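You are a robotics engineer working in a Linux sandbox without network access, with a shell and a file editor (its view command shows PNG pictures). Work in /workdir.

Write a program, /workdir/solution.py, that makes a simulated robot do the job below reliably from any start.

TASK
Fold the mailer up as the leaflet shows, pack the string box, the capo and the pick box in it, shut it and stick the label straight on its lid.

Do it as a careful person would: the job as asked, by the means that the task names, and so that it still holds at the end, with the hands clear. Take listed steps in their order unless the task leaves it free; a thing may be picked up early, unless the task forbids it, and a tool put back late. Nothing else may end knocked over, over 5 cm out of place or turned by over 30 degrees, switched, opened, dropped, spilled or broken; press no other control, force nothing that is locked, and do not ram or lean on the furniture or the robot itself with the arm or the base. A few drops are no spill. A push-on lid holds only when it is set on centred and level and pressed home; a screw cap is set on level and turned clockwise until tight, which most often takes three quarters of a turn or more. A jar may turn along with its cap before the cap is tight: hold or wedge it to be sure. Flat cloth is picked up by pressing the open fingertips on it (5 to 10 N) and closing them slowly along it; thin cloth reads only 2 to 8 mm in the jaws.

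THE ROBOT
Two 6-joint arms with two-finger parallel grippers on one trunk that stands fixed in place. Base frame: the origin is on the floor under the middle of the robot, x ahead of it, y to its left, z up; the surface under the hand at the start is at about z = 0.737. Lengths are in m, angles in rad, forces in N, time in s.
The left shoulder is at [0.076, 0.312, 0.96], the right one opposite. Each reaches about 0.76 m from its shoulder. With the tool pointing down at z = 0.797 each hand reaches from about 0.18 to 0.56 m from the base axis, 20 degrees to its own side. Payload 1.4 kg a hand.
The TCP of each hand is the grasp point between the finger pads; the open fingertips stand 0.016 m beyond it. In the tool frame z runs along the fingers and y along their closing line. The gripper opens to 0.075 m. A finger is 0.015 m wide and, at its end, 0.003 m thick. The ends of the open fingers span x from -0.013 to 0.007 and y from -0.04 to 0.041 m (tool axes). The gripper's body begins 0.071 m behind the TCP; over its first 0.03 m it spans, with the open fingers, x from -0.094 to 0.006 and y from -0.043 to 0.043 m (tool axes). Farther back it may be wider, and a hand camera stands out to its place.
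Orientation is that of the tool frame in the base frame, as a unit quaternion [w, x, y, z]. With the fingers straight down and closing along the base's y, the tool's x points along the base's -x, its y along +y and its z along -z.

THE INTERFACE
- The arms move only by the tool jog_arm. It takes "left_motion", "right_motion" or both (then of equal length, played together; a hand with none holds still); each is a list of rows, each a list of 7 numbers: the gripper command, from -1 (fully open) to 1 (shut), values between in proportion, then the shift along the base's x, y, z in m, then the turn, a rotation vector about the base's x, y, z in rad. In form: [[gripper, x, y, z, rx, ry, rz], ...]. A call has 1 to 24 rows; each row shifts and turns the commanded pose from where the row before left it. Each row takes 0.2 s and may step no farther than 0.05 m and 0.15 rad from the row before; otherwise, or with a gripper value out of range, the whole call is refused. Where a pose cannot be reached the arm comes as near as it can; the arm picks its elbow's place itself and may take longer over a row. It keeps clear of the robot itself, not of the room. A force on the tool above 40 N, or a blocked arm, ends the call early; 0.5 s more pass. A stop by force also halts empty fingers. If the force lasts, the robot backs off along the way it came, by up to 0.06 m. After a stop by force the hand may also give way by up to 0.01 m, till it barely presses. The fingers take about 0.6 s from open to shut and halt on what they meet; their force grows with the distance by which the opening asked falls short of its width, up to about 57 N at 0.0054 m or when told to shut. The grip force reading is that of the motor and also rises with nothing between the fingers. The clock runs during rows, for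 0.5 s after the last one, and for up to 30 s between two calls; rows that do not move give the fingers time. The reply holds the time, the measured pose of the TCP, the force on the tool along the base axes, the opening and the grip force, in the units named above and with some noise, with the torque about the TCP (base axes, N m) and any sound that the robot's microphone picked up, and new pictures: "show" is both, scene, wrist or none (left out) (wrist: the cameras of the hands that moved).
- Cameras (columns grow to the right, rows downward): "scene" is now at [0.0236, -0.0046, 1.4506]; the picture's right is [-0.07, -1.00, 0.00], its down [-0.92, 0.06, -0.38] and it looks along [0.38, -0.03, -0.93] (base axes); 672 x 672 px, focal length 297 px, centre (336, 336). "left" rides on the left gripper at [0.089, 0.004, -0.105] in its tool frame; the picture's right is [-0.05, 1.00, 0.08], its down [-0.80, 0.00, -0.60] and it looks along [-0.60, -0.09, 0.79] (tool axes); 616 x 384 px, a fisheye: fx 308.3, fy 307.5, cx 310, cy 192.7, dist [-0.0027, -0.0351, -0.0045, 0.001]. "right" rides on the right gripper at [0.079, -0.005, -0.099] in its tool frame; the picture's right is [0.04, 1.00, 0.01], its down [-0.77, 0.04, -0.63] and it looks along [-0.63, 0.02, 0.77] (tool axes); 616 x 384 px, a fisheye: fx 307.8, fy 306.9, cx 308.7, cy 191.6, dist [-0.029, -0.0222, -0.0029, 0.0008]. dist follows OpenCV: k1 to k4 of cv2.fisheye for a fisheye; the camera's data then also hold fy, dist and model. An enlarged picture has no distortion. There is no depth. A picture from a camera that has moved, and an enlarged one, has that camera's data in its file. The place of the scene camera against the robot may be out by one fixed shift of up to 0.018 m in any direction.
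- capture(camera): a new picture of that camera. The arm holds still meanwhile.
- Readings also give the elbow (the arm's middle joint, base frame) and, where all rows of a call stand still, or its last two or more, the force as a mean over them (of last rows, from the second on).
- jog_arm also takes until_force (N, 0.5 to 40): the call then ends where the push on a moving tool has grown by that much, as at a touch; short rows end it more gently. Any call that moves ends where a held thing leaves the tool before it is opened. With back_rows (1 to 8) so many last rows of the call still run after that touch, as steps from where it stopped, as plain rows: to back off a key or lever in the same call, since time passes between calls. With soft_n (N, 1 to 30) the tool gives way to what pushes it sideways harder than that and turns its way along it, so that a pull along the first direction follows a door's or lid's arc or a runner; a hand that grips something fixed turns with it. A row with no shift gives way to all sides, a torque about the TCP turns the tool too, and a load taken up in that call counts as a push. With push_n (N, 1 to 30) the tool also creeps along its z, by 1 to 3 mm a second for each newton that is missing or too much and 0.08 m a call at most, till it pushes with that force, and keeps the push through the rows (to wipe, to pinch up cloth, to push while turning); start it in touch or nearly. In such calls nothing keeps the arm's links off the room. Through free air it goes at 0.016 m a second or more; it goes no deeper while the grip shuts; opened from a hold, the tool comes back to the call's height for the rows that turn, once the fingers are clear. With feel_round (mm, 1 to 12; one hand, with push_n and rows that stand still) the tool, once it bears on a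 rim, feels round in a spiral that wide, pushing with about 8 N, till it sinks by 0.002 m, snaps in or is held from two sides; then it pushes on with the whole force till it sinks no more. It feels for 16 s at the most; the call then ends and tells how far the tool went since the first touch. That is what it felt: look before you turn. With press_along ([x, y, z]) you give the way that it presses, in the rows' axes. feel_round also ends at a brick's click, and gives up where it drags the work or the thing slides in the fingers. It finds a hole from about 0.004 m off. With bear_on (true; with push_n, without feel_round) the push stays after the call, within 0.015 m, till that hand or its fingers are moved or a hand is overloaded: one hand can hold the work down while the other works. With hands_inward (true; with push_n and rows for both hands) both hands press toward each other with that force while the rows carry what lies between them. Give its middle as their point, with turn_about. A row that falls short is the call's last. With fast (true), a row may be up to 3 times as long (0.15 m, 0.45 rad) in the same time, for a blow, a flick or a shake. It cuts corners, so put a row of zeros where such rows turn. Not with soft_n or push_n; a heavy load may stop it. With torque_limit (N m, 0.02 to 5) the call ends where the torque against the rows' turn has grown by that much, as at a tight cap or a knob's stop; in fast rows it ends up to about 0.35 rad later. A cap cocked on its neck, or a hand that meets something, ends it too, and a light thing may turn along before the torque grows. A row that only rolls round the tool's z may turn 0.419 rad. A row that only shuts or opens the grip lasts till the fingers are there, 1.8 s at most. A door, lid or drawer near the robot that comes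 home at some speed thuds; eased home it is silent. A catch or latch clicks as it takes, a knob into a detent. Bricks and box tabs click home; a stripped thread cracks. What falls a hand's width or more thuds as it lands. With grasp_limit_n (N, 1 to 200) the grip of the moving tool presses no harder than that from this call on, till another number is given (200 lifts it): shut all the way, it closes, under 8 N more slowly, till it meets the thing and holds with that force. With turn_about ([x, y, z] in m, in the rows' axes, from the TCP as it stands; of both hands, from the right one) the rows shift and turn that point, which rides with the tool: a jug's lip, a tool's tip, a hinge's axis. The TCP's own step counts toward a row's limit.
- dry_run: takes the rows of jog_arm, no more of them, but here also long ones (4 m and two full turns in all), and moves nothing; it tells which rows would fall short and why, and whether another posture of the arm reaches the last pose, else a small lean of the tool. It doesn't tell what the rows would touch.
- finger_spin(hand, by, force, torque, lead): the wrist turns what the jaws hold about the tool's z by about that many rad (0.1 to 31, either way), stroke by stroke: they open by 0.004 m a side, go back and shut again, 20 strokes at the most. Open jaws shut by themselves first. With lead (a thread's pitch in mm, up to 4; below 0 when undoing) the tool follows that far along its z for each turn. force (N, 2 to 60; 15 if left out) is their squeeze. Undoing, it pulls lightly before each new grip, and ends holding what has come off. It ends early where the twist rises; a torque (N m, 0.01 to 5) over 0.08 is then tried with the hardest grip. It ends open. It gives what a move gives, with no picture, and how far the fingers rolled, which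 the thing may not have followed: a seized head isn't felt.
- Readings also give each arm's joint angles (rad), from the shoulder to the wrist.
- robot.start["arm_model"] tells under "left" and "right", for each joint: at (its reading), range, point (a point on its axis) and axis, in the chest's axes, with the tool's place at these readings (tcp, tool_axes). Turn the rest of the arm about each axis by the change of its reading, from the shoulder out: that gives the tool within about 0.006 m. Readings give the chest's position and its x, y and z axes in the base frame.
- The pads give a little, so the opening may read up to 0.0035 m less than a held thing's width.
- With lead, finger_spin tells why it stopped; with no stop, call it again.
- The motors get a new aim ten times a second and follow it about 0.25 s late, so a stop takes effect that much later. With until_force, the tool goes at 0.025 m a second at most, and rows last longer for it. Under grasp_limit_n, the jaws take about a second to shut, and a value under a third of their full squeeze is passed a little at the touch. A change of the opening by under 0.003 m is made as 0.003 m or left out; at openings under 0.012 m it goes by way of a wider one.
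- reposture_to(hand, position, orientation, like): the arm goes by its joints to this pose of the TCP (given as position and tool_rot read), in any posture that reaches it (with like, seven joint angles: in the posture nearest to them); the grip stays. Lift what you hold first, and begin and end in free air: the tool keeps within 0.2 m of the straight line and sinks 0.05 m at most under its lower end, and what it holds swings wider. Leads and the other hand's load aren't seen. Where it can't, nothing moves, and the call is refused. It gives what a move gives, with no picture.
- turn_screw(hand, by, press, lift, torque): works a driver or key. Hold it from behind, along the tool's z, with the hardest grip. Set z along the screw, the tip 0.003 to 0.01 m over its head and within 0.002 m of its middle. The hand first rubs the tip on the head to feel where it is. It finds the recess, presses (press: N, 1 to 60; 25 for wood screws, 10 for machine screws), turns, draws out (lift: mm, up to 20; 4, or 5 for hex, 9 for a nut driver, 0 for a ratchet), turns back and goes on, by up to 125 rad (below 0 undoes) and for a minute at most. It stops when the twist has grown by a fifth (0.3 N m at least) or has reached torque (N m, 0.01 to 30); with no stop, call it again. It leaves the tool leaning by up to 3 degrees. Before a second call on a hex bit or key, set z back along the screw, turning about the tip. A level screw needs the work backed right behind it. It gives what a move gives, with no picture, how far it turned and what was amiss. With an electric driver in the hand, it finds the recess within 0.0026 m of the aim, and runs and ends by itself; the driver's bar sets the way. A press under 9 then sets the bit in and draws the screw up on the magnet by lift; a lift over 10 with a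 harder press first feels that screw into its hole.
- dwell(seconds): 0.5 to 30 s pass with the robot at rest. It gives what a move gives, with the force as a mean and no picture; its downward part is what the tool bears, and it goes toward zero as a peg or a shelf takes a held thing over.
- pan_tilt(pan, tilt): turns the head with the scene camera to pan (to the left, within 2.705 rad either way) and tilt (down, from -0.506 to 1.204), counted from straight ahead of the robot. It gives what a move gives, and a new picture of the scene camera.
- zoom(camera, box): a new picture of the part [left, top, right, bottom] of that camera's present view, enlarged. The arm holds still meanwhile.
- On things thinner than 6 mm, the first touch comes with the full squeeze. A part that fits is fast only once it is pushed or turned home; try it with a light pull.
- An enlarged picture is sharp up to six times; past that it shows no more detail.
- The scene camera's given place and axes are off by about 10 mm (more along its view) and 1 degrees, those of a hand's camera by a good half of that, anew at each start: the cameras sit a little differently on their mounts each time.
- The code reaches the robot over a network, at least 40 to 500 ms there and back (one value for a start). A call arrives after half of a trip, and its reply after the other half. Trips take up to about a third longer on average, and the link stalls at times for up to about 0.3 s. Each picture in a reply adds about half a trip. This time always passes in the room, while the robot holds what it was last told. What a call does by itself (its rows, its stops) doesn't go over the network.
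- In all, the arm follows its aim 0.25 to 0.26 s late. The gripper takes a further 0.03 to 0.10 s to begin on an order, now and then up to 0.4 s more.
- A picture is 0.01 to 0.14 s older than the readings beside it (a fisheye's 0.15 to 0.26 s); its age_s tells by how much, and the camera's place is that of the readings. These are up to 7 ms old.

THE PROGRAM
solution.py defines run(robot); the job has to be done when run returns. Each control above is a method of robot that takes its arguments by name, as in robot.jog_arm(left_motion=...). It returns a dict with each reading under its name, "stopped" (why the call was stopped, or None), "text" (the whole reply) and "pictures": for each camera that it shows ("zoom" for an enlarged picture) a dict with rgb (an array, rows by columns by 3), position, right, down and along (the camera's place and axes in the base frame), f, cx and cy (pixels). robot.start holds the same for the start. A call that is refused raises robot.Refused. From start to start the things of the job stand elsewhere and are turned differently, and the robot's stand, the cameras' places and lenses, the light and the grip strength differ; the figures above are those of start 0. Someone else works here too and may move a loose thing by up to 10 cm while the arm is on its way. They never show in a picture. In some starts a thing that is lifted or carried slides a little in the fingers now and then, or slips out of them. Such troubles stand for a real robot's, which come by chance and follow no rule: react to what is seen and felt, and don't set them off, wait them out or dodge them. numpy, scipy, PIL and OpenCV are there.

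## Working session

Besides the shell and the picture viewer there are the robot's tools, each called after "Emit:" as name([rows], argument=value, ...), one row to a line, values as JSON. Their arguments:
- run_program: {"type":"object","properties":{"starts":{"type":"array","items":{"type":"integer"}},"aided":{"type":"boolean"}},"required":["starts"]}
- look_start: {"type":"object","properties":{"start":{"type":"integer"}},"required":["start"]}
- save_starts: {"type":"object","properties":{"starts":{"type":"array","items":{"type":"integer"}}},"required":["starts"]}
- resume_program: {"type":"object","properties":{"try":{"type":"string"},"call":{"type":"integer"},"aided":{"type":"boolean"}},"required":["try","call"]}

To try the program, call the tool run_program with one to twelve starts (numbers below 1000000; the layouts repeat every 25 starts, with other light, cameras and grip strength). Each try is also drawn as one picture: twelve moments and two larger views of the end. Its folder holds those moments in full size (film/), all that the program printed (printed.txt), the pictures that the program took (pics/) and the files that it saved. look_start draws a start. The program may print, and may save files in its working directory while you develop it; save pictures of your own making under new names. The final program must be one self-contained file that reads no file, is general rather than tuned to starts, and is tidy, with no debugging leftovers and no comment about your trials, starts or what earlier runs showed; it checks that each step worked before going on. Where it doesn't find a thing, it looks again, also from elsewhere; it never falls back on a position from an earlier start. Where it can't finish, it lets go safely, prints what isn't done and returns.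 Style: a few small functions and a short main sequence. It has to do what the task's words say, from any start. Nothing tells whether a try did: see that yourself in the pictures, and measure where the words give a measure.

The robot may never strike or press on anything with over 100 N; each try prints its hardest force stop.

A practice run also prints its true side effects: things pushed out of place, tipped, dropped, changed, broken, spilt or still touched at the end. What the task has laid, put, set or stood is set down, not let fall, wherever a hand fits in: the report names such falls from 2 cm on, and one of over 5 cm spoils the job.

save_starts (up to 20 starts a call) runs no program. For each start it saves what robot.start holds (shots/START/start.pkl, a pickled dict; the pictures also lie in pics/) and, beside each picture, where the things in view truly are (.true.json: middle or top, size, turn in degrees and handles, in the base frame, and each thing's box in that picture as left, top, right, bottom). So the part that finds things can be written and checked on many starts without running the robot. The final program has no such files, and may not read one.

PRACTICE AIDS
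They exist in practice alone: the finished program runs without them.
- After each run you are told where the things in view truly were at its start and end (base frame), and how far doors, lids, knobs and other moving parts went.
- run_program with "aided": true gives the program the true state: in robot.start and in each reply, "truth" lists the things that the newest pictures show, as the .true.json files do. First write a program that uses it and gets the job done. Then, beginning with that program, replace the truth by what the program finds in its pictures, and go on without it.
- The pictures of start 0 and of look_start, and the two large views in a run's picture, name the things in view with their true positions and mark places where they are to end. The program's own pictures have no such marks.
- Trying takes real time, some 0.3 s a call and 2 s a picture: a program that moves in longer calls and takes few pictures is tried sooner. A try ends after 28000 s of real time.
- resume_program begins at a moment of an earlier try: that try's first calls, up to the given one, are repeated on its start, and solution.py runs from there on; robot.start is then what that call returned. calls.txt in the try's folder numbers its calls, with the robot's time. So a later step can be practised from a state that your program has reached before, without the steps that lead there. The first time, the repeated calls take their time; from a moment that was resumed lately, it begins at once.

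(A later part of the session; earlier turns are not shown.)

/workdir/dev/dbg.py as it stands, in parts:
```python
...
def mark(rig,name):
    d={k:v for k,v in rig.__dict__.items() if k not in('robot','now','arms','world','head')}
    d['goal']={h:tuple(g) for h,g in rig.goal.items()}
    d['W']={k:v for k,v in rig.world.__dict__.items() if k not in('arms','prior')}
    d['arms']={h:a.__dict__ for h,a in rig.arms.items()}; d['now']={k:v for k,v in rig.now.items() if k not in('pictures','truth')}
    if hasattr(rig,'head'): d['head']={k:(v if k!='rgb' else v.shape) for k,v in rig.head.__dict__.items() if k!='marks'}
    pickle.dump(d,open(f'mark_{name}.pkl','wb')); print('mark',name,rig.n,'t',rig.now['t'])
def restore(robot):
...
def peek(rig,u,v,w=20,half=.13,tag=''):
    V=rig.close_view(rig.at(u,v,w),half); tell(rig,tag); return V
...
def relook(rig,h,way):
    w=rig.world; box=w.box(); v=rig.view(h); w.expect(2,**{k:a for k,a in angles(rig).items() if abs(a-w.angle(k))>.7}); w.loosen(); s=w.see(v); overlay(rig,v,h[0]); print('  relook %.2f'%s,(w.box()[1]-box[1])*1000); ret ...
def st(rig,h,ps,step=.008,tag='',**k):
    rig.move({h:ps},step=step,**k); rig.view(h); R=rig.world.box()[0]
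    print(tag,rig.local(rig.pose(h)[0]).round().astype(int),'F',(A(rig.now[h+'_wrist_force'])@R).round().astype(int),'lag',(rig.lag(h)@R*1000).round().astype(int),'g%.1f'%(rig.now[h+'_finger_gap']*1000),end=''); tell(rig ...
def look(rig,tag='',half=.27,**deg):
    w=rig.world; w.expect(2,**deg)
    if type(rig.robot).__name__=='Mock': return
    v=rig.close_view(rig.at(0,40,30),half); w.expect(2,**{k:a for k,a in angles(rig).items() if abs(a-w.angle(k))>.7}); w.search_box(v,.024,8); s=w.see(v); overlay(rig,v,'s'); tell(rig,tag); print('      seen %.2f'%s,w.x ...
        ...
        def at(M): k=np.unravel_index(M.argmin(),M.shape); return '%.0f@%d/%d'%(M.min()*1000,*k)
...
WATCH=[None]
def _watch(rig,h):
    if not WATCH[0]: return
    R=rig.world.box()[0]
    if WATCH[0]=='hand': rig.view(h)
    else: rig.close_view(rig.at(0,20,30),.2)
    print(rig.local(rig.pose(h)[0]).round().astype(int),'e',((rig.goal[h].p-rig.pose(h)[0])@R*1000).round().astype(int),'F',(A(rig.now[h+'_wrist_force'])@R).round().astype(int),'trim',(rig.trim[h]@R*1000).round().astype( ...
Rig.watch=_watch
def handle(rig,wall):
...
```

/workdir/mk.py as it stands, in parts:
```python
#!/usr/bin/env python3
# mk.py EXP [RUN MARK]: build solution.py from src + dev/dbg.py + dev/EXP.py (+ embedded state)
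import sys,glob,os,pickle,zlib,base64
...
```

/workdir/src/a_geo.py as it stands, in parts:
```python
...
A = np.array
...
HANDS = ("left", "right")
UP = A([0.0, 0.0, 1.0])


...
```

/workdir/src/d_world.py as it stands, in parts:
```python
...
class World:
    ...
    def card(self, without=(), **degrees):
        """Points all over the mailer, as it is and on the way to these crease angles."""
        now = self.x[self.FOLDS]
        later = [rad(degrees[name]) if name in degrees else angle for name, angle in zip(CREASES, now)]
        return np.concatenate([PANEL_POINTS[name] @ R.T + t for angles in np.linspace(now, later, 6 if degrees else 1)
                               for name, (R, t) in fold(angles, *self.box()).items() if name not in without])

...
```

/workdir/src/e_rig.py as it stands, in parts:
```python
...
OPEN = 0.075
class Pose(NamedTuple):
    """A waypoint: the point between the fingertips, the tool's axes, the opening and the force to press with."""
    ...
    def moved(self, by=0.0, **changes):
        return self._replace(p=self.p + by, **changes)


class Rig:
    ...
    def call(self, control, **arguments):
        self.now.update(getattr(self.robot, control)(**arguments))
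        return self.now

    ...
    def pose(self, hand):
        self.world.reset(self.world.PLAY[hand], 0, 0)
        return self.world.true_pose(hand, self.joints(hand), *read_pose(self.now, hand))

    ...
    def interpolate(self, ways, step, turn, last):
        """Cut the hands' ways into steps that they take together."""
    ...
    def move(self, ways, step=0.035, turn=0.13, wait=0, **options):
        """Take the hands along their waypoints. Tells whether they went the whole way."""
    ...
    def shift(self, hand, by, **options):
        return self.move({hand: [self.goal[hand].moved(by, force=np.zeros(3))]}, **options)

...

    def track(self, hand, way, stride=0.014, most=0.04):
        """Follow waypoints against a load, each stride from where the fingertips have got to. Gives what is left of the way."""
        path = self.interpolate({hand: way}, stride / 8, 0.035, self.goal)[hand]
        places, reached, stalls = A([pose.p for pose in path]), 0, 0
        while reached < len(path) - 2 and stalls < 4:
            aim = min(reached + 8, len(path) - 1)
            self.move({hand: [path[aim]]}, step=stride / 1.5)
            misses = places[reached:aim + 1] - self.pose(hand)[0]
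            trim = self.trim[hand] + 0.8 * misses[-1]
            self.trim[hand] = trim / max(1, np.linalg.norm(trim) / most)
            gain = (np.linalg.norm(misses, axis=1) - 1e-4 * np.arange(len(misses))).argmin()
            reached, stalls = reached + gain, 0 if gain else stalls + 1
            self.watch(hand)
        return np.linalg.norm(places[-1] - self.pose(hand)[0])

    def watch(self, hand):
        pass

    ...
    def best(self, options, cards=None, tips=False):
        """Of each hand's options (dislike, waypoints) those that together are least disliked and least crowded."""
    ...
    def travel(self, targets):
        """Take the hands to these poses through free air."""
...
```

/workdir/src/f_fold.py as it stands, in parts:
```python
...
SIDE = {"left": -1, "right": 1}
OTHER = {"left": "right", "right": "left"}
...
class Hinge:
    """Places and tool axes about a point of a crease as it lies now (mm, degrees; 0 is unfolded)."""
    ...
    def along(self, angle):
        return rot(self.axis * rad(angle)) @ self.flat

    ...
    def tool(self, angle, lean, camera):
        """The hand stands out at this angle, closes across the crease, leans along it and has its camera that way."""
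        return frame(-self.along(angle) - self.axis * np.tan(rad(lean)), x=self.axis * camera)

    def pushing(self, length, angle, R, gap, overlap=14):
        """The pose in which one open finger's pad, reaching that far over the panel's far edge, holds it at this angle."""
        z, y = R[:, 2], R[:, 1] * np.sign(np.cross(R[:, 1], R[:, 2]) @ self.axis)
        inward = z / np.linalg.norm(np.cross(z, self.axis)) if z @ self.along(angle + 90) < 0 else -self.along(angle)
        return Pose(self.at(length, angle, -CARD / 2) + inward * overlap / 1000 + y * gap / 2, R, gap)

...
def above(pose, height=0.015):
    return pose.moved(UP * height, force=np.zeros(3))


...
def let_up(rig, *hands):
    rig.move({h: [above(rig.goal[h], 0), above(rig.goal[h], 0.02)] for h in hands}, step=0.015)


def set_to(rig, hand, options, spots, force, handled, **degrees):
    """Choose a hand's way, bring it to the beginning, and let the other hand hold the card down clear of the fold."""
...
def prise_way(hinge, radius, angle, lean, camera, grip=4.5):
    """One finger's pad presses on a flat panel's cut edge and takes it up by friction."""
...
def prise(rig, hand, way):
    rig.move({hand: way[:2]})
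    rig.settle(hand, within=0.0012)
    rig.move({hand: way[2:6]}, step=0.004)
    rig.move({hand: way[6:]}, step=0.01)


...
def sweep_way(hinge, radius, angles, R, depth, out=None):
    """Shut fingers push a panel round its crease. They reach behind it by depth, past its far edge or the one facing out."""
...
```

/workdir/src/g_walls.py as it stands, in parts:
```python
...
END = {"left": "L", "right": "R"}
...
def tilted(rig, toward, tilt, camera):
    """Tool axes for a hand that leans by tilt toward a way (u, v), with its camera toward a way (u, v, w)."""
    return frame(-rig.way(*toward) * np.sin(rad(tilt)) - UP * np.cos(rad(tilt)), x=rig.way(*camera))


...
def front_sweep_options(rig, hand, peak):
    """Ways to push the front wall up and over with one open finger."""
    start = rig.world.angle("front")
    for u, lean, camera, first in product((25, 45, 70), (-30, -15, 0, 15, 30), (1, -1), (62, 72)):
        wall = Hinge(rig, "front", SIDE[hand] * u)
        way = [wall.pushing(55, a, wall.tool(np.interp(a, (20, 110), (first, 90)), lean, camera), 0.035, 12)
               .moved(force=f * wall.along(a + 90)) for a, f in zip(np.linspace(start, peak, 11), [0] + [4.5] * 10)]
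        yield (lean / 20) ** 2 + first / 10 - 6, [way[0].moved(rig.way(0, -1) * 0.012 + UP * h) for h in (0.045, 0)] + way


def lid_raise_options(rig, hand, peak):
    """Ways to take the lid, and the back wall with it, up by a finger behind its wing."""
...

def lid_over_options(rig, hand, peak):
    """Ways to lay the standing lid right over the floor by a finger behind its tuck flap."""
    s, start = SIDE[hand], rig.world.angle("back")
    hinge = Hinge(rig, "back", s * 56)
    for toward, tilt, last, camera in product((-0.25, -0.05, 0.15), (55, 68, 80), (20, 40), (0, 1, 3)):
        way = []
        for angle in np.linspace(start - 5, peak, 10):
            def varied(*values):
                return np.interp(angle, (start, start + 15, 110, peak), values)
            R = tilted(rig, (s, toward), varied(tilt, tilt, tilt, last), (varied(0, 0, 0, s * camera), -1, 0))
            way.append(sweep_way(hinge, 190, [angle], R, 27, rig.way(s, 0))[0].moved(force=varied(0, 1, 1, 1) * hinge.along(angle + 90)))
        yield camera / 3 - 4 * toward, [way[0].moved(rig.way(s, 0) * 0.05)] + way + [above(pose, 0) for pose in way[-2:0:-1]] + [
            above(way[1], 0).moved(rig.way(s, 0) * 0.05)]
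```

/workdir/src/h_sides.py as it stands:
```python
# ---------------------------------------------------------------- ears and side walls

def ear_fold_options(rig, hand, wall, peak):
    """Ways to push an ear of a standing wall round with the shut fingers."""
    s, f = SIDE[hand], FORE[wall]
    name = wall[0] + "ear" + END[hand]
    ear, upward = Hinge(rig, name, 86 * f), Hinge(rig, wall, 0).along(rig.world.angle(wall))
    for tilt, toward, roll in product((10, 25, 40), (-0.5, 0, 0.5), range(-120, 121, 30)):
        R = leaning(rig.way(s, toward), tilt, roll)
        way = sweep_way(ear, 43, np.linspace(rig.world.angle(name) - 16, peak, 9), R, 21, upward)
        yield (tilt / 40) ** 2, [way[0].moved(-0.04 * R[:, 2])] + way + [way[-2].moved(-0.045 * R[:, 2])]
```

View /tmp/a.png

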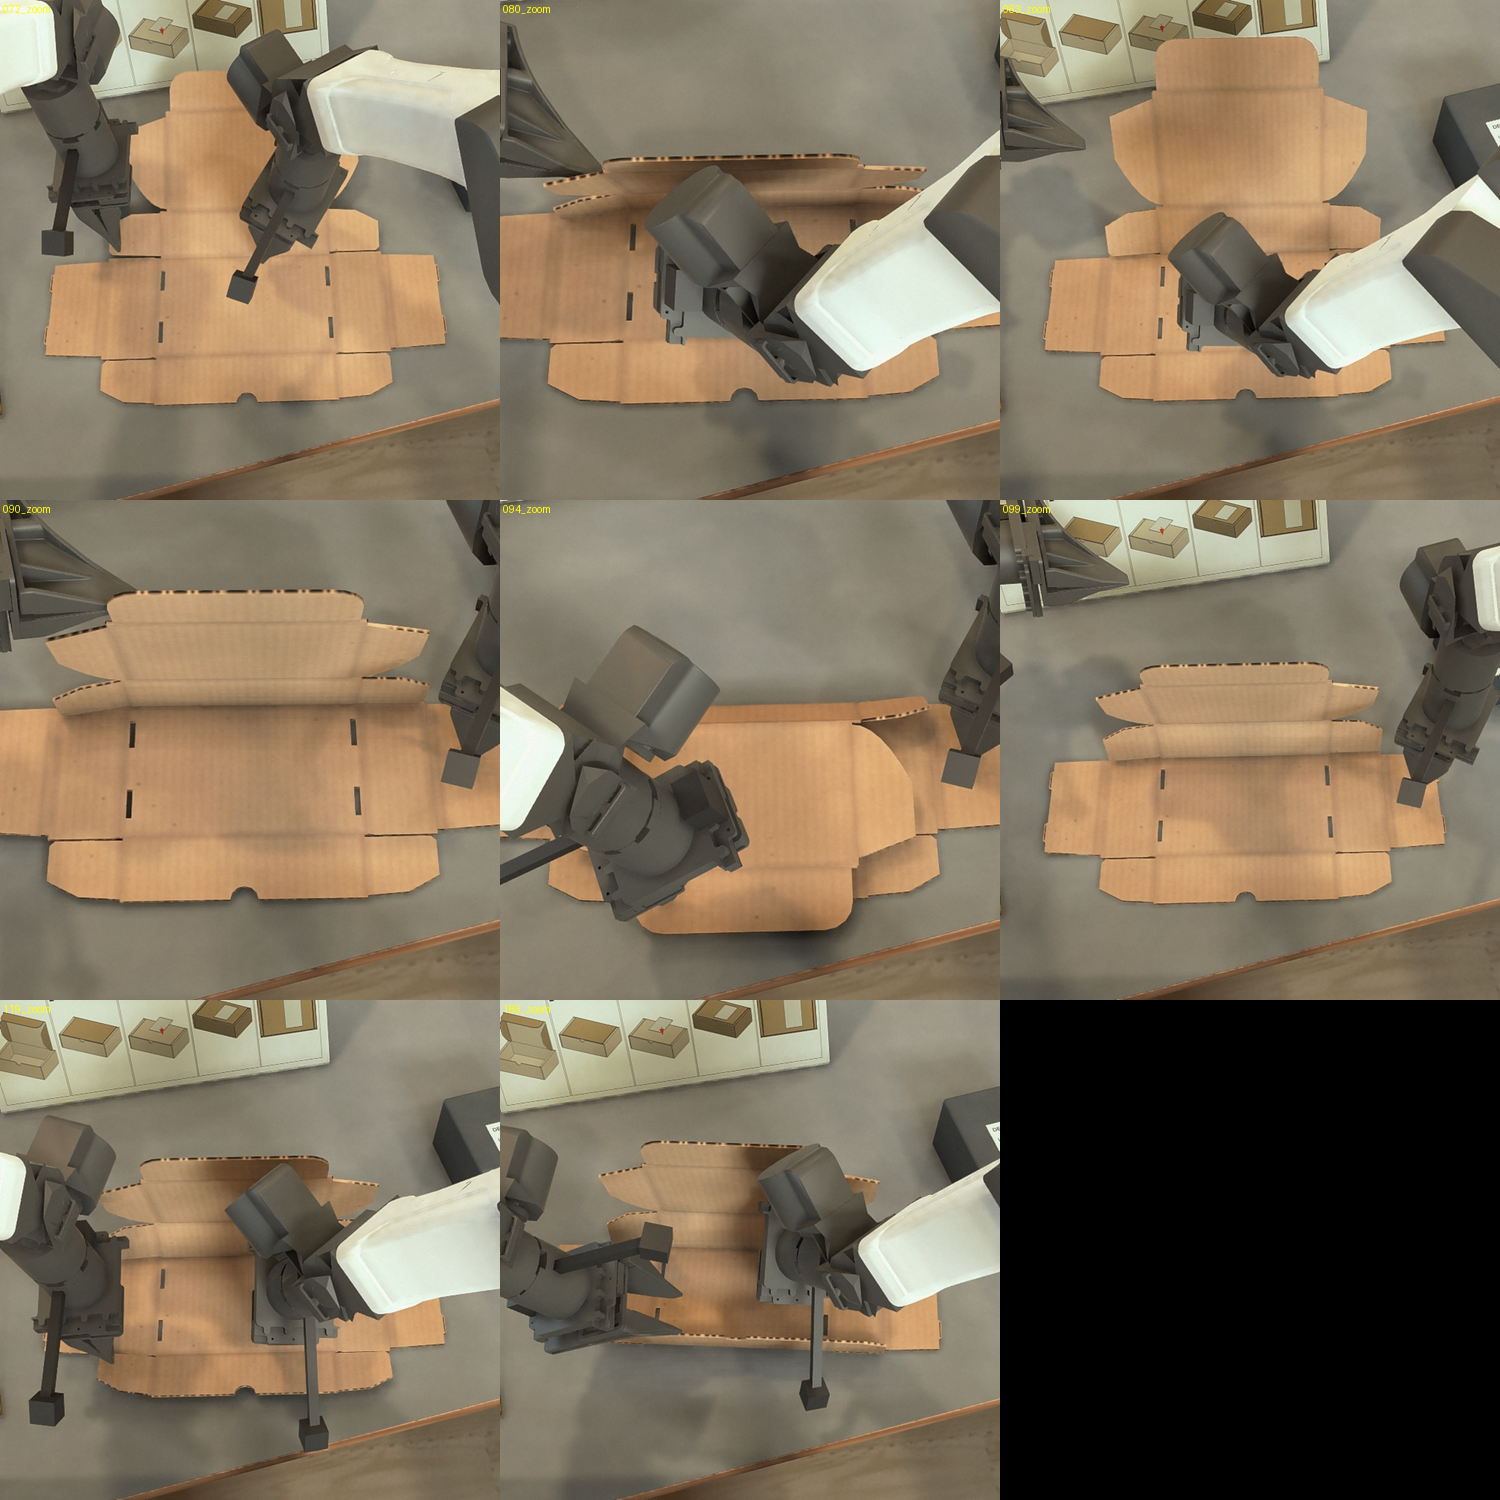

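```bash
cd /workdir && python3 - <<'E'
s=open('src/e_rig.py').read()
a=s.index('    def track('); b=s.index('    def watch(')
s=s[:a]+'''    def track(self, hand, way, stride=0.014, most=0.03):
        """Push card along waypoints while the other hand holds against it. Gives what is left of the way."""
        other, path = OTHER[hand], self.interpolate({hand: way}, stride / 8, 0.035, self.goal)[hand]
        places, hold, anchor = A([pose.p for pose in path]), self.goal[other], self.pose(other)[0]
        reached, stalls, drift = 0, 0, np.zeros(3)
        while reached < len(path) - 2 and stalls < 4:
            aim = min(reached + 8, len(path) - 1)
            self.move({hand: [path[aim].moved(drift)], other: [hold.moved(force=hold.force - path[aim].force * LEVEL)]}, step=stride / 1.5)
            drift = (self.pose(other)[0] - anchor) * LEVEL
            trim = self.trim[hand] + 0.8 * (self.goal[hand].p - self.pose(hand)[0])
            self.trim[hand] = trim / max(1, np.linalg.norm(trim) / most)
            misses = np.linalg.norm(places[reached:aim + 1] + drift - self.pose(hand)[0], axis=1)
            gain = (misses - 1e-4 * np.arange(len(misses))).argmin()
            reached, stalls = reached + gain, 0 if gain else stalls + 1
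            self.watch(hand, drift)
        self.world.x[self.world.BOX][:3] += drift
        return np.linalg.norm(places[-1] + drift - self.pose(hand)[0])

'''+s[b:].replace('def watch(self, hand):','def watch(self, hand, drift):')
open('src/e_rig.py','w').write(s)
s=open('src/a_geo.py').read()
s=s.replace('UP = A([0.0, 0.0, 1.0])\n','UP, LEVEL = A([0.0, 0.0, 1.0]), A([1.0, 1.0, 0.0])\n')
open('src/a_geo.py','w').write(s)
s=open('dev/dbg.py').read()
s=s.replace("def _watch(rig,h):","def _watch(rig,h,drift):").replace("(rig.trim[h]@R*1000).round().astype(int),end=''","(rig.trim[h]@R*1000).round().astype(int),'d',(drift@R*1000).round().astype(int)[:2],end=''")
open('dev/dbg.py','w').write(s)
s=open('src/g_walls.py').read()
s=s.replace("product((25, 45, 70), (-30, -15, 0, 15, 30), (1, -1), (62, 72))","product((26, 45), (-30, -15, 0, 15, 30), (1, -1), (62, 72))").replace("yield (lean / 20) ** 2 + first / 10 - 6,","yield (lean / 25) ** 2 + first / 10 + u / 10 - 8.8,")
a=s.index('def lid_over_options')
s=s[:a]+'''def lid_over_options(rig, hand, peak):
    """Ways to lay the standing lid over the floor, by a finger that slides from behind its tuck flap toward the wall."""
    s, start = SIDE[hand], rig.world.angle("back")
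    for toward, first, camera in product((-0.25, -0.05, 0.15), (55, 68, 80), (0, 1, 3)):
        way = []
        for angle, r, u, tilt, roll, force in (
                (start - 5, 190, 56, first, 0, 0), (start + 12, 190, 56, first, 0, 1), (88, 190, 56, first, 0, 1),
                (100, 190, 56, first, 0, 1), (113, 188, 56, first, 0, 1.2), (128, 175, 55, 50, 0.1, 1.3),
                (139, 135, 45, 35, 0.3, 1.7), (149, 95, 35, 25, 0.7, 2.4), (peak, 68, 30, 20, 1, 3.5)):
            hinge, R = Hinge(rig, "back", s * u), tilted(rig, (s, toward), tilt, (s * roll * camera, -1, 0))
            way.append(sweep_way(hinge, r, [angle], R, 27, rig.way(s, 0))[0].moved(force=force * hinge.along(angle + 90)))
        yield 1 - camera / 3 - 4 * toward, [way[0].moved(rig.way(s, 0) * 0.05)] + way + [above(pose, 0) for pose in way[-2:0:-1]] + [
            above(way[1], 0).moved(rig.way(s, 0) * 0.05)]
'''
open('src/g_walls.py','w').write(s)
E
cat > dev/x15.py <<'E'
def run(robot):
    rig=restore(robot); w=rig.world; L,R=HANDS
    way=set_to(rig,L,list(front_sweep_options(rig,L,158)),[(abs(u+10)/15+abs(v-10)/15,u,v) for u in(-10,5,20,40) for v in(10,25)],22,['front'],front=158)
    rig.move({L:way[1:2]}); WATCH[0]='hand'
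    print(rig.track(L,way[2:])); rig.call('dwell',seconds=3)
    rig.trim[L]*=0; rig.move({L:[above(p,0) for p in way[-1:-8:-1]],R:[rig.goal[R].moved(force=-22*UP)]},step=.015); rig.shift(L,UP*.04); let_up(rig,R); look(rig,front=92); mark(rig,'fup')
    handle(rig,'back')
    way=set_to(rig,L,list(lid_raise_options(rig,L,106)),[(abs(u)/30+abs(v-10)/15,u,v) for u in(0,20,40) for v in(10,0,-15)],13,['lid','wingL'],back=101,lid=10)
    rig.move({L:way[1:3]},step=.015); rig.move({L:way[3:-3]},step=.015,wait=15); peek(rig,0,0,half=.2); rig.move({L:way[-3:]},step=.025); let_up(rig,R); look(rig,back=57); mark(rig,'half')
    way=set_to(rig,L,list(lid_over_options(rig,L,158)),[(0,186,0)],24,['tuck','lid','back'],back=160)
    rig.move({L:way[1:2]},step=.015)
    for a,b in((2,6),(6,7),(7,8),(8,9),(9,10)): rig.move({L:way[a:b]},step=.02); peek(rig,0,0,half=.2)
    rig.call('dwell',seconds=3); peek(rig,0,0,half=.2)
    rig.move({L:way[10:]},step=.025); let_up(rig,R); look(rig,back=92); mark(rig,'walls')
E
./mo x15 041 front
```

```text
resume 041_start13 call 56
  plan cost 5.3 room 17 2.8s l d1.4 [ -19 -106   56] tilt 40@-141 cam@165 | r d3.5 [20 10 23] tilt 43@-0 cam@-90
  plan cost 0.7 room 19 1.3s l d0.0 [-134   82   25] tilt 6@-180 cam@-90 | r d0.6 [20 48 23] tilt 15@-60 cam@-121
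  plan cost 8.3 room 19 0.7s l d3.6 [-160  197   40] tilt 54@-149 cam@-71 | r d2.2 [ 0  0 23] tilt 43@-90 cam@-90
  plan cost 1.1 room 19 0.1s l d1.0 [-106  198  135] tilt 68@-166 cam@-78 | r d0.0 [186   0  23] tilt 0@-180 cam@-120
mock calls 75 t 90.89999999999998
```

Emit:
resume_program(try="041_start13", call=56, aided=true)

```text
start 13: the program ran to its end; ended at 241 s after 106 calls; force stops 0; side effects: none; picture: runs/049_start13/film.png
truly, at the start (base frame, m): mailer middle [0.399, 0.083, 0.751], turned -89.0 degrees; string box middle [0.335, 0.376, 0.764], turned -79.0 degrees; mailer inside top [0.403, 0.083, 0.753], turned -89.0 degrees; capo middle [0.419, 0.398, 0.765], turned -76.0 degrees; pick box middle [0.491, 0.401, 0.765], turned -145.0 degrees; label middle [0.572, -0.274, 0.825], turned -74.0 degrees; mailer right front ear middle [0.313, -0.04, 0.751], turned to -0.0 degrees (shut 90.0, open 0.0); mailer left inner wall middle [0.397, 0.27, 0.751], turned to 0.0 degrees (shut 90.0, open 0.0); mailer left wall top middle [0.398, 0.24, 0.751], turned to 0.0 degrees (shut 90.0, open 0.0); mailer front wall middle [0.31, 0.082, 0.751], turned to 0.0 degrees (shut 90.0, open 0.0); mailer left front ear middle [0.31, 0.204, 0.751], turned to -0.0 degrees (shut 90.0, open 0.0); mailer left outer wall middle [0.398, 0.209, 0.751], turned to 0.0 degrees (shut 90.0, open 0.0); spares tray middle [0.419, 0.398, 0.755], turned -76.0 degrees; mailer right outer wall middle [0.4, -0.043, 0.751], turned to 0.0 degrees (shut 90.0, open 0.0); mailer right wall top middle [0.401, -0.074, 0.751], turned to 0.0 degrees (shut 90.0, open 0.0); mailer right inner wall middle [0.401, -0.104, 0.751], turned to 0.0 degrees (shut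 90.0, open 0.0)
truly, at the end (base frame, m): mailer middle [0.428, 0.036, 0.751], turned -89.0 degrees; string box middle [0.335, 0.376, 0.764], turned -79.0 degrees; mailer inside top [0.432, 0.036, 0.753], turned -89.0 degrees; capo middle [0.419, 0.398, 0.765], turned -76.0 degrees; pick box middle [0.491, 0.401, 0.765], turned -145.0 degrees; label middle [0.572, -0.274, 0.825], turned -74.0 degrees; mailer right inner wall middle [0.43, -0.151, 0.751], turned to 0.3 degrees (shut 90.0, open 0.0); mailer right wall top middle [0.43, -0.12, 0.751], turned to -0.2 degrees (shut 90.0, open 0.0); mailer right outer wall middle [0.429, -0.09, 0.751], turned to -0.0 degrees (shut 90.0, open 0.0); mailer right front ear middle [0.361, -0.086, 0.777], turned to -7.7 degrees (shut 90.0, open 0.0); mailer right back ear middle [0.496, -0.085, 0.777], turned to -7.0 degrees (shut 90.0, open 0.0); mailer left lid wing middle [0.488, 0.144, 0.867], turned to -0.9 degrees (shut 90.0, open 0.0); mailer right lid wing middle [0.491, -0.07, 0.867], turned to 0.1 degrees (shut 90.0, open 0.0); mailer tuck flap middle [0.484, 0.037, 0.949], turned to 0.0 degrees (shut 90.0, open 0.0); mailer lid middle [0.49, 0.037, 0.866], turned to 8.9 degrees (shut 90.0, open 0.0); mailer left back ear middle [0.491, 0.159, 0.777], turned to -3.2 degrees (shut 90.0, open 0.0)
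truly, parts that move: mailer right front ear turns from 90 (shut) to 0 (open) degrees: -0 at the start, -19.8 to -0 on the way, -7.7 at the end; mailer left inner wall turns from 90 (shut) to 0 (open) degrees: 0 at the start, 0 to 0 on the way, -0 at the end; mailer left wall top turns from 90 (shut) to 0 (open) degrees: 0 at the start, 0 to 1.3 on the way, 1.2 at the end; mailer front wall turns from 90 (shut) to 0 (open) degrees: 0 at the start, 0 to 143.3 on the way, 83.2 at the end; mailer left front ear turns from 90 (shut) to 0 (open) degrees: -0 at the start, -21.3 to 55.9 on the way, -3.1 at the end; mailer left outer wall turns from 90 (shut) to 0 (open) degrees: 0 at the start, -1.3 to 0 on the way, 0 at the end; mailer right outer wall turns from 90 (shut) to 0 (open) degrees: 0 at the start, -0.1 to 0.9 on the way, -0 at the end; mailer right wall top turns from 90 (shut) to 0 (open) degrees: 0 at the start, -0.3 to 0.1 on the way, -0.2 at the end
8 2] F [ 1 -8  0] trim [-4  8 -3] d [-2 -4]  79   front=96
[-32 -34  36] e [3 8 2] F [ 0 -8  5] trim [-1 14 -1] d [-2 -4]  81   front=102
[-31 -34  33] e [ 3 11  3] F [ 1 -8  2] trim [ 1 23  1] d [-2 -3]  83   
[-31 -33  32] e [ 3 12  3] F [ 1 -8  4] trim [ 3 30  3] d [-2 -3]  85   
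[-31 -30  31] e [ 3 11  2] F [-1 -9  6] trim [ 4 30  3] d [-2 -3]  87   front=107
[-31 -29  31] e [ 3 12  0] F [-1 -8  3] trim [ 5 29  3] d [-2 -3]  89   fearL=7 front=110
[-31 -27  31] e [ 3 11  0] F [-1 -8  3] trim [ 5 29  2] d [-2 -3]  91   front=114
[-31 -17  25] e [3 3 4] F [ 0 -6  3] trim [ 7 29  5] d [-2 -3]  93   fearL=-0 front=134
[-31 -17  24] e [ 3  9 -4] F [-2 -7  7] trim [ 7 29  1] d [-2 -2]  95   fearL=-3 fearR=-3
[-31 -16  23] e [ 3  9 -4] F [-3 -7  8] trim [ 8 29 -1] d [-2 -2]  97   fearL=-8 fearR=-8 front=138
[-31 -15  21] e [ 3  9 -3] F [-2 -6 10] trim [ 8 29 -3] d [-2 -2]  99   fearL=-13 fearR=-12 front=140
[-31 -15  21] e [ 3  8 -2] F [-3 -6  9] trim [ 9 29 -4] d [-2 -2]  101   fearL=-16 fearR=-14
[-30 -14  21] e [ 3  8 -2] F [-3 -5 12] trim [ 9 28 -5] d [-2 -2]  103   fearL=-19 fearR=-16 front=142
[-30 -14  21] e [ 3  8 -2] F [-4 -6 11] trim [ 9 28 -5] d [-2 -2]  105   
[-30 -14  21] e [ 3  7 -2] F [-4 -5 11] trim [ 9 28 -5] d [-2 -2]  107   fearL=-21 fearR=-19
[-30 -14  21] e [ 3  7 -2] F [-1 -5 11] trim [ 9 28 -6] d [-2 -2]  109   
0.008099272865414576
  114   fearL=-3 fearR=-8 front=85
      seen 0.91 [423.1  31.6 750.9] -90.1
mark fup 114 t 148.9
  plan cost 0.8 room 19 1.3s l d0.0 [-134   82   25] tilt 6@-180 cam@-90 | r d0.6 [20 48 23] tilt 15@-60 cam@-121
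  relook 0.95 [ 2.8 -0.1  0.3]
pinch [-110   88   26] F [0 0 2] lag [ 1 -1 -4] g2.2  127   bearL=55
lift [-111   56   39] F [-3 -2  6] lag [ 2  4 -5] g1.9  129   back=51
  134   back=18 bearL=9
      seen 0.68 [422.9  31.6 751.2] -90.1
mark back 134 t 187.5
  plan cost 7.5 room 19 0.8s l d3.6 [-160  197   40] tilt 54@-149 cam@-71 | r d2.2 [ 0  0 23] tilt 43@-90 cam@-90
  140   back=103 lid=8 wingL=5
  143   back=53 wingL=2
      seen 0.86 [423.3  32.  751.2] -90.3
mark half 143 t 208.3
  plan cost 1.1 room 19 0.1s l d1.0 [-106  204  129] tilt 80@-166 cam@-76 | r d0.0 [186   0  23] tilt 0@-180 cam@-120
  148  box [428  36 754 -89   1] lid=6
  150  box [428  36 752 -89   1] 
  152   lid=9
  154   back=139 bearR=-5 lid=15
  156   back=142 bearR=-11 lid=23 wingL=-1
  158   back=145 bearR=-20 front=83 lid=18
  162   bearL=-3 bearR=-7 lid=9
      seen 0.73 [423.7  32.2 751.2] -90.3
mark walls 162 t 240.6
```

```bash
cd /workdir && head -32 runs/049_start13/printed.txt | cut -c1-150
```

```text
  plan cost 5.3 room 17 2.7s l d1.4 [ -19 -106   56] tilt 40@-141 cam@165 | r d3.5 [20 10 23] tilt 43@-0 cam@-90
[-18 -92  14] e [-1 -1 -1] F [ 0 -1  0] trim [-1 -1 -1] d [-2 -1]  61  box [427  36 751 -89   0] fearL=9 front=17
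[-18 -88  23] e [-3 -3 -3] F [ 0 -1 -1] trim [-4 -3 -3] d [-2 -2]  63   front=27
[-18 -83  33] e [-2 -5 -4] F [ 1 -2 -3] trim [-5 -7 -6] d [-2 -3]  65   front=38
[-19 -81  36] e [-2  0  1] F [ 1 -3 -2] trim [-7 -7 -6] d [-2 -4]  67   front=43
[-21 -74  42] e [0 2 0] F [ 1 -4  0] trim [-7 -5 -6] d [-2 -4]  69   front=53
[-21 -66  46] e [-1  3 -1] F [ 0 -4 -1] trim [-7 -3 -7] d [-2 -4]  71   front=63
[-23 -53  49] e [-4 -3 -3] F [ 1 -4  0] trim [-10  -5  -9] d [-2 -4]  73   front=78
[-30 -47  43] e [2 1 3] F [ 1 -5  1] trim [-9 -4 -7] d [-3 -4]  75   front=84
[-32 -42  40] e [3 7 3] F [ 2 -5 -1] trim [-6  2 -5] d [-2 -4]  77   front=90
[-32 -38  38] e [3 8 2] F [ 1 -8  0] trim [-4  8 -3] d [-2 -4]  79   front=96
[-32 -34  36] e [3 8 2] F [ 0 -8  5] trim [-1 14 -1] d [-2 -4]  81   front=102
[-31 -34  33] e [ 3 11  3] F [ 1 -8  2] trim [ 1 23  1] d [-2 -3]  83   
[-31 -33  32] e [ 3 12  3] F [ 1 -8  4] trim [ 3 30  3] d [-2 -3]  85   
[-31 -30  31] e [ 3 11  2] F [-1 -9  6] trim [ 4 30  3] d [-2 -3]  87   front=107
[-31 -29  31] e [ 3 12  0] F [-1 -8  3] trim [ 5 29  3] d [-2 -3]  89   fearL=7 front=110
[-31 -27  31] e [ 3 11  0] F [-1 -8  3] trim [ 5 29  2] d [-2 -3]  91   front=114
[-31 -17  25] e [3 3 4] F [ 0 -6  3] trim [ 7 29  5] d [-2 -3]  93   fearL=-0 front=134
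[-31 -17  24] e [ 3  9 -4] F [-2 -7  7] trim [ 7 29  1] d [-2 -2]  95   fearL=-3 fearR=-3
[-31 -16  23] e [ 3  9 -4] F [-3 -7  8] trim [ 8 29 -1] d [-2 -2]  97   fearL=-8 fearR=-8 front=138
[-31 -15  21] e [ 3  9 -3] F [-2 -6 10] trim [ 8 29 -3] d [-2 -2]  99   fearL=-13 fearR=-12 front=140
[-31 -15  21] e [ 3  8 -2] F [-3 -6  9] trim [ 9 29 -4] d [-2 -2]  101   fearL=-16 fearR=-14
[-30 -14  21] e [ 3  8 -2] F [-3 -5 12] trim [ 9 28 -5] d [-2 -2]  103   fearL=-19 fearR=-16 front=142
[-30 -14  21] e [ 3  8 -2] F [-4 -6 11] trim [ 9 28 -5] d [-2 -2]  105   
[-30 -14  21] e [ 3  7 -2] F [-4 -5 11] trim [ 9 28 -5] d [-2 -2]  107   fearL=-21 fearR=-19
[-30 -14  21] e [ 3  7 -2] F [-1 -5 11] trim [ 9 28 -6] d [-2 -2]  109   
0.008099272865414576
  114   fearL=-3 fearR=-8 front=85
      seen 0.91 [423.1  31.6 750.9] -90.1
mark fup 114 t 148.9
  plan cost 0.8 room 19 1.3s l d0.0 [-134   82   25] tilt 6@-180 cam@-90 | r d0.6 [20 48 23] tilt 15@-60 cam@-121
  relook 0.95 [ 2.8 -0.1  0.3]
```

```bash
cd /workdir && awk '/^def run/,0' runs/045_start13/solution.py; cut -c1-150 runs/045_start13/printed.txt; cut -c1-150 runs/044_start13/printed.txt | head -12; cut -c1-150 runs/043_start13/printed.txt
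```

```text
def run(robot):
    rig=restore(robot); w=rig.world; L,R=HANDS
    top=Hinge(rig,'topL',0); out=Hinge(rig,'outerL',0)
    T_=top.tool(88,0,-1)
    st(rig,L,[Pose(top.at(85,100),T_,.05),Pose(top.at(75,88),T_,.05),Pose(top.at(25,88),T_,.03)],.02,'over')
    st(rig,L,[Pose(top.at(25,88),T_)],wait=3,tag='pinch')
    def held(a,d,gap=0,r=25): top.point=out.at(55,a); return Pose(top.at(r,d),top.tool(d,0,-1),gap)
    for a,d in((20,98),(40,106),(55,110)): st(rig,L,[held(a,d).moved(force=2*out.along(a+90))],.01,a)
    rig.move({L:[held(55,110)]},wait=6); st(rig,L,[held(30,110),held(28,108,.04)],.01,'open',wait=2)
    T_=top.tool(55,0,-1)
    st(rig,L,[held(28,100,OPEN,75),out.pushing(75,20,T_,OPEN,0),out.pushing(56,15,T_,OPEN,10)],.02,'under'); mark(rig,'under')
    for a in(35,55,72,84,92): st(rig,L,[out.pushing(56,a,T_,OPEN,16).moved(force=3*out.along(a+90))],.008,a)
    mark(rig,'raised')
    for d,g,o in((55,.05,16),(70,.048,18),(82,.048,22),(90,.048,30),(90,.04,38),(90,.03,40),(90,.02,40),(90,.012,40),(90,.0,40)): st(rig,L,[out.pushing(56,90,top.tool(d,0,-1),max(g,.0094),o).moved(gap=g,force=2*out.along(180))],.008,(d,g),wait=1); print(rig.now.get('sound',''),end='')
    st(rig,L,[rig.goal[L].moved(gap=.03)],wait=3); st(rig,L,[above(rig.goal[L],.07)],.02); look(rig); mark(rig,'rolled')
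over [-155    1   27] F [ 0 -1  0] lag [ 0 -1  0] g29.8  187  box [429  35 751] yaw -90 tilt 0 back=69 bearL=72 fearL=72 front=56 topL=88
pinch [-155    1   27] F [0 0 0] lag [ 1 -1  0] g2.2  189   topL=87
20 [-146    0   46] F [ 0  0 -2] lag [3 1 4] g2.2  191  box [429  36 751] yaw -90 tilt 0 outerL=20 topL=77
40 [-134   -1   59] F [-1 -2 -2] lag [7 3 5] g2.2  193  box [428  36 751] yaw -90 tilt 0 outerL=38 topL=69
55 [-123   -1   68] F [-3  0 -1] lag [10  2  4] g2.2  195   innerL=-2 outerL=52 topL=60
open [-139    0   48] F [0 0 0] lag [0 0 3] g40.0  198  box [428  37 751] yaw -90 tilt 0 innerL=-0 outerL=24 topL=82
under [-115    0   30] F [0 0 1] lag [-1  0 -2] g74.9  200   
mark under 200 t 291.9
35 [-99   0  45] F [-1  1  0] lag [5 2 8] g74.9  202   outerL=41
55 [-89  -1  53] F [-3  0 -1] lag [10  2 12] g74.9  204  box [428  36 751] yaw -90 tilt 0 bearL=73 fearL=76 outerL=55
72 [-82  -1  57] F [-4  2  0] lag [14  1 12] g74.9  206   bearL=79 fearL=86 outerL=66 topL=79
84 [-76  -1  59] F [-3  2  0] lag [16  1 11] g74.9  208   bearL=85 fearL=94 outerL=76 topL=74
92 [-72  -1  59] F [-5  1  1] lag [16  0  9] g74.9  210   bearL=94 fearL=99 outerL=82 topL=70
mark raised 210 t 299.4
(55, 0.05) [-87  -1  50] F [-4 -2  0] lag [15  1 10] g54.1  212  box [429  29 751] yaw -90 tilt 0 bearL=77 fearL=88 front=59 innerL=106 outerL=62 topL
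(70, 0.048) [-77   0  48] F [-2 -1  0] lag [9 1 3] g52.2  214   bearL=83 fearL=103 innerL=116 outerL=75 topL=-16
(82, 0.048) [-68   0  45] F [-2 -1  1] lag [ 3  1 -4] g52.5  216   bearL=98 fearL=125 front=64 innerL=114 outerL=86
(90, 0.048) [-63   0  42] F [-2 -2  3] lag [ -1   1 -13] g52.8  218   back=72 bearL=111 fearL=140 front=70 innerL=112 outerL=93 topL=-13
(90, 0.04) [-64   1  42] F [-1  0 10] lag [ -4   1 -21] g52.2  220   innerL=118 topL=-20
(90, 0.03) [-66   1  42] F [1 0 8] lag [ -7   0 -23] g51.8  222   bearL=109 innerL=120 topL=-23
(90, 0.02) [-67   1  43] F [-1  1  7] lag [-11   0 -24] g51.8  224   bearL=107 fearL=137
(90, 0.012) [-68   1  42] F [0 0 9] lag [-15   0 -24] g51.8  226   bearL=106 front=67 outerL=91
(90, 0.0) [-68   1  42] F [ 0 -2  8] lag [-15   0 -24] g51.8  228   
 [-68   1  43] F [ 0 -1  8] lag [-15   0 -24] g51.8  230   
 [-73   4  63] F [ 1 -2 -8] lag [-22  -5  25] g51.5  232  box [431  33 762] yaw -91 tilt 5 bearL=88 fearL=128 front=64 innerL=118 outerL=86 outerR=2 t
  233  box [432  33 763] yaw -91 tilt 5 
      seen 0.65 [437.7  25.4 751.2] -96.1
mark rolled 233 t 317.9
 [-147   -1   59] F [-2  1  1] lag [17 -2 -1] g50.6  164  box [429  36 751] yaw -90 tilt 0 back=72 bearL=72 fearL=72 front=56 innerL=15 outerL=6 topL=
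 [-131   -2   62] F [-2  2  0] lag [12 -2 -2] g50.6  166   innerL=13 topL=69 wingL=3
off [-217    0   24] F [1 0 0] lag [0 0 0] g0.0  168   innerL=-0 outerL=-0 topL=33
45 [-196   -2   35] F [-2  0  2] lag [9 4 3] g0.0  170   innerL=3 topL=42
75 [-169   -3   50] F [-3 -1  2] lag [10  3  2] g0.0  172   innerL=10 topL=67
100 [-149   -1   51] F [-1  0 -1] lag [9 2 0] g0.0  174  box [429  35 751] yaw -90 tilt 0 outerL=7 topL=81
120 [-135   -1   44] F [-1 -1  1] lag [ 8  1 -2] g0.0  176   outerL=5 topL=103
140 [-124   -1   33] F [-1  2  2] lag [ 7  0 -4] g0.0  178   bearL=76 fearL=77 outerL=1 topL=124
155 [-117   -1   24] F [-1 -1  2] lag [ 5  0 -7] g0.0  180   bearL=86 fearL=87 topL=139
168 [-113   -1   17] F [-2 -2  3] lag [ 2 -1 -9] g0.0  182   back=69 bearL=95 fearL=95 topL=151
off [-181   -1   36] F [-1  0  1] lag [0 2 1] g0.0  185   bearL=72 fearL=72 innerL=2 topL=88
mark crease 185 t 274.3
  plan cost 0.3 room 19 0.3s l d0.1 [-137 -132   30] tilt 10@-153 cam@-29 | r d0.2 [40  0 23] tilt 15@-59 cam@-90
 [-132.7 -128.1   -0. ] F [-5.  -3.2 16.4] lag [  2  -1 -10] [0 0 0] g0.0    139  box [429  36 751] yaw -90 tilt 0 fearL=9 front=60 back=77 bearR=-1 t
 [-127.   -51.6   38.3] F [-1.7 -3.1 -0.5] lag [4 8 2] [1 0 0] g0.0    141  box [429  36 751] yaw -90 tilt 0 fearL=53 topL=1 front=62 back=77 bearR=-1
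 [-71.9 -41.7  39.4] F [-0.1  0.7  0.3] lag [ 3 -2  1] [0 0 0] g0.0    143  box [429  36 751] yaw -90 tilt 0 fearL=131 front=56 back=77 bearR=-1 topL=
 [-87.3 -43.2  82.2] F [ 0.8 -0.3 -0.4] lag [-1  2  6] [0 0 0] g0.0    145  box [429  36 751] yaw -90 tilt 0 fearL=72 front=56 back=77 bearR=-1 topL=1
    146  box [429  36 751] yaw -90 tilt 0 fearL=72 front=56 back=77 bearR=-1 topL=1 wingL=3
      seen 0.78 [424.4  31.2 751.2] -91.2
  plan cost 1.0 room 19 0.0s l d1.0 [-152  100   46] tilt 40@-153 cam@-36
 [-130.2  110.4   16.4] F [-0.1  1.   1. ] lag [ 1  1 -1] [0 0 0] g0.0    149  box [429  36 751] yaw -90 tilt 0 bearL=4 front=56 back=77 wingL=3 bearR
 [-124.7   36.2   29.9] F [-1.1  0.9 -0.6] lag [ 3 -3  3] [-1  0 -1] g0.0    151  box [429  36 751] yaw -90 tilt 0 bearL=56 topL=1 front=56 back=77 fe
 [-67.9  33.3  32.1] F [-1.1  0.4  0.3] lag [2 2 1] [0 0 0] g0.0    153  box [429  36 751] yaw -90 tilt 0 bearL=130 front=56 fearL=72 back=72 topL=1 w
 [-104.2   15.6   67.4] F [-0.1  1.2 -0.6] lag [-1 -1  2] [0 0 0] g0.0    155  box [429  36 751] yaw -90 tilt 0 bearL=72 fearL=72 front=56 back=72 win
    156  box [429  36 751] yaw -90 tilt 0 bearL=72 fearL=72 front=56 back=72 wingL=3 topL=1 bearR=-1
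      seen 0.84 [424.3  31.2 751.2] -91.2
mark ears 156 t 237.5
  relook 0.77 [ 0.9 -1.1  0. ]
 [-184.4   -0.5    4.5] F [-3.9 -0.1 -1.5] lag [21  1  6] [ 1 -4  0] g50.9    162  box [429  36 751] yaw -90 tilt 0 topL=1 outerL=1 front=56 back=72 b
mark grip 162 t 247.7
 [-184.1   -1.    11.1] F [-4.   1.1 -0.7] lag [21  1  6] [ 0 -4  0] g50.9    164  box [429  36 751] yaw -90 tilt 0 innerL=1 topL=2 outerL=3 front=56 
 [-183.1   -0.8   19.1] F [-3.6  0.4 -0.4] lag [21  1  6] [ 0 -4  0] g50.9    166  box [429  36 751] yaw -90 tilt 0 innerL=3 topL=4 outerL=6 front=56 
 [-181.6   -0.9   26.6] F [-3.5  0.   0.2] lag [22  1  7] [ 0 -4  0] g50.9    168  box [429  36 751] yaw -90 tilt 0 innerL=5 topL=6 outerL=7 front=56 
 [-178.4   -0.8   36.4] F [-3.5  0.7  0.7] lag [21  0  6] [ 0 -4  0] g50.9    170  box [429  36 751] yaw -90 tilt 0 innerL=8 topL=9 outerL=10 front=56
45 [-173.4   -1.    45.7] F [-4.6 -0.2  0.4] lag [22 -1  4] [ 0 -4  0] g50.9    172  box [429  36 751] yaw -90 tilt 0 innerL=11 topL=12 outerL=12 fron
60 [-167.6   -0.7   53.2] F [-5.1  1.5  0.8] lag [25 -2  4] [-1 -5  0] g50.9    174  box [429  36 751] yaw -90 tilt 0 innerL=14 topL=17 outerL=13 fron
75 [-152.    -2.    58.7] F [-3.2 -2.9  1.3] lag [19 -1  2] [ 0 -4  0] g50.6    176  box [429  36 751] yaw -90 tilt 0 innerL=14 topL=43 outerL=9 bearL
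 [-161.7   -2.6   83.4] F [ 0.  -2.1  0.1] lag [0 1 5] [0 0 0] g50.6    178  box [429  35 751] yaw -90 tilt 0 front=56 back=72 topL=17 fearL=72 bearL=
mark prised 178 t 260.1
```

```bash
cd /workdir && cat >> src/h_sides.py <<'E'


def side_lift_options(rig, hand):
    """Ways to prise a side flap up, take its inner wall by the faces and bend both of its main creases."""
    s, outer = SIDE[hand], Hinge(rig, "outer" + END[hand], -8)

    def top(angle):
        hinge = Hinge(rig, "outer" + END[hand], -8)
        hinge.point = outer.at(55, angle)
        return hinge
    for slant, lean, camera, far in product((-8, 0, 8), (0, 12, 24), (s, -s), (110, 122)):
        def held(angle, direction, radius=28, gap=0.0, force=0.0):
            return Pose(top(angle).at(radius, direction), outer.tool(direction, s * lean, camera), gap, force * outer.along(angle + 90))
        way = prise_way(outer, 114.6, 20, slant, camera, 4)[:6] + [
            prise_way(top(7), 59.6, a, slant, camera, 3.5 if a < 90 else 2.5)[-1] for a in (5, 20, 35, 50, 65, 80, 95)]
        R = outer.tool(70, s * lean, camera)
        way += [top(0).pushing(r, a, R, 0.06, 0) for r, a in ((78, 80), (78, 40), (66, 12), (42, 18))] + [held(0, 70)]
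        way += [held(0, 95), held(0, far), held(25, far, force=2.5), held(58, far, force=2.5)]
        way += [held(30, far), held(28, 105, gap=0.04), held(28, 98, 75, OPEN)]
        yield (slant / 5) ** 2 + lean / 20 + (122 - far) / 4, way


def side_roll_options(rig, hand):
    """Ways to stand a side wall up with one finger, tip its inner wall over with the other and squeeze it home."""
    s, start = SIDE[hand], rig.world.angle("outer" + END[hand])
    for place, lean, camera in product((0, -12), (0, 12, 22, 32), (s, -s)):
        outer = Hinge(rig, "outer" + END[hand], place)

        def fork(angle, tool, gap=OPEN, overlap=12, force=3.5, length=56):
            pose = outer.pushing(length, angle, outer.tool(tool, s * lean, camera), max(gap, 0.0094), overlap)
            return pose.moved(gap=gap, force=force * outer.along(angle + 90))
        way = [fork(start + 40, 60, force=0, length=100), fork(start, 55, overlap=0, force=0, length=78), fork(start - 12, 55, overlap=8, force=0)]
        way += [fork(35, 52), fork(55, 46), fork(72, 40), fork(87, 36)]
        way += [fork(88, tool, gap, overlap, force) for tool, gap, overlap, force in (
            (36, 0.04, 12, 3.5), (55, 0.04, 13, 3), (72, 0.04, 16, 2.5), (84, 0.038, 20, 2.5), (90, 0.036, 28, 2.5),
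            (90, 0.03, 36, 2.5), (90, 0.02, 40, 2.5), (90, 0, 40, 2))]
        yield (lean / 25) ** 2 - place / 12, way + [fork(90, 90, 0.03, overlap, 0, 56).moved(outer.flat * 0.009) for overlap in (40, -25)]
E
cat > dev/x16.py <<'E'
def ears(rig,h):
    w=rig.world; s=SIDE[h]
    for wall in('front','back'):
        ear=wall[0]+'ear'+END[h]; opts=list(ear_fold_options(rig,h,wall,135))
        if wall=='front': way=set_to(rig,h,opts,[(abs(u-40)/30,-s*u,0) for u in(40,60,80)],16,[ear])
        else: way=rig.best({h:opts},{h:w.card([ear])})[h]; rig.travel({h:way[0]})
        rig.move({h:way[1:-1]},step=.015,wait=10); st(rig,h,way[-1:],.02); look(rig,**{ear:72})
def run(robot):
    rig=restore(robot); w=rig.world; L,R=HANDS; h=L; flap=[n+END[h] for n in('outer','top','inner')]
    ears(rig,h); mark(rig,'ears')
    way=rig.best({h:list(side_lift_options(rig,h))},{h:w.card(flap)})[h]
    rig.travel({h:way[0]}); way=relook(rig,h,way); prise(rig,h,way[:13]); rig.trim[h]*=0
    st(rig,h,way[13:15],.02,'off'); st(rig,h,way[15:18],.012,'pinch',wait=3); st(rig,h,way[18:20],.012,'far',wait=10); st(rig,h,way[20:22],.01,'lift',wait=10)
    st(rig,h,way[22:],.012,'open'); look(rig,**{flap[0]:28,flap[1]:66}); mark(rig,'lifted')
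    way=rig.best({h:list(side_roll_options(rig,h))},{h:w.card(flap+[e+END[h] for e in('fear','bear')])})[h]
    st(rig,h,way[:3],.02,'under'); WATCH[0]='hand'; rig.track(h,way[3:7]); mark(rig,'raised')
    for k,p in enumerate(way[7:-2]):
        st(rig,h,[p],.008,k,wait=1); print(rig.now.get('sound',''),end='')
        rig.trim[h]*=.6
    st(rig,h,way[-2:-1],wait=3); st(rig,h,way[-1:],.02); look(rig); mark(rig,'rolled')
E
./mo x16 049 walls
```

```text
resume 049_start13 call 162
  plan cost 0.9 room 19 0.3s l d0.1 [-135  -99   63] tilt 10@-153 cam@-30 | r d0.7 [40  0 23] tilt 30@-60 cam@-123
  plan cost 4.7 room 19 0.1s l d1.0 [-144  104   53] tilt 40@-153 cam@-36
  plan cost 51.5 room 19 0.0s l d6.8 [-195   -8   25] tilt 10@-127 cam@-89
  why l 0 cost 51.5 d6.8 slack 793@15/2 table 10@2/2 robot 19@0/28 card -11@12/22 | [-123   -8   69] tilt 10@-127 cam@-89 > [-137   -8  101] tilt 25@-73 cam@-94
  plan cost 2.7 room 19 0.0s l d2.6 [-100  -12  101] tilt 43@-129 cam@-73
mock calls 59 t 68.0
```

```bash
cd /workdir && sed -i 's/END\[hand\], -8)/END[hand], -26)/; s/for a in (5, 20, 35, 50, 65, 80, 95)\]/for a in (5, 20, 35, 50, 65, 80, 91)]/' src/h_sides.py && ./mo x16 049 walls
```

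```text
resume 049_start13 call 162
  plan cost 0.9 room 19 0.2s l d0.1 [-135  -99   63] tilt 10@-153 cam@-30 | r d0.7 [40  0 23] tilt 30@-60 cam@-123
  plan cost 4.7 room 19 0.0s l d1.0 [-144  104   53] tilt 40@-153 cam@-36
  plan cost 7.0 room 19 0.0s l d6.8 [-195  -26   25] tilt 10@-127 cam@-89
  plan cost 2.7 room 19 0.0s l d2.6 [-100  -12  101] tilt 43@-129 cam@-73
mock calls 59 t 68.0
```

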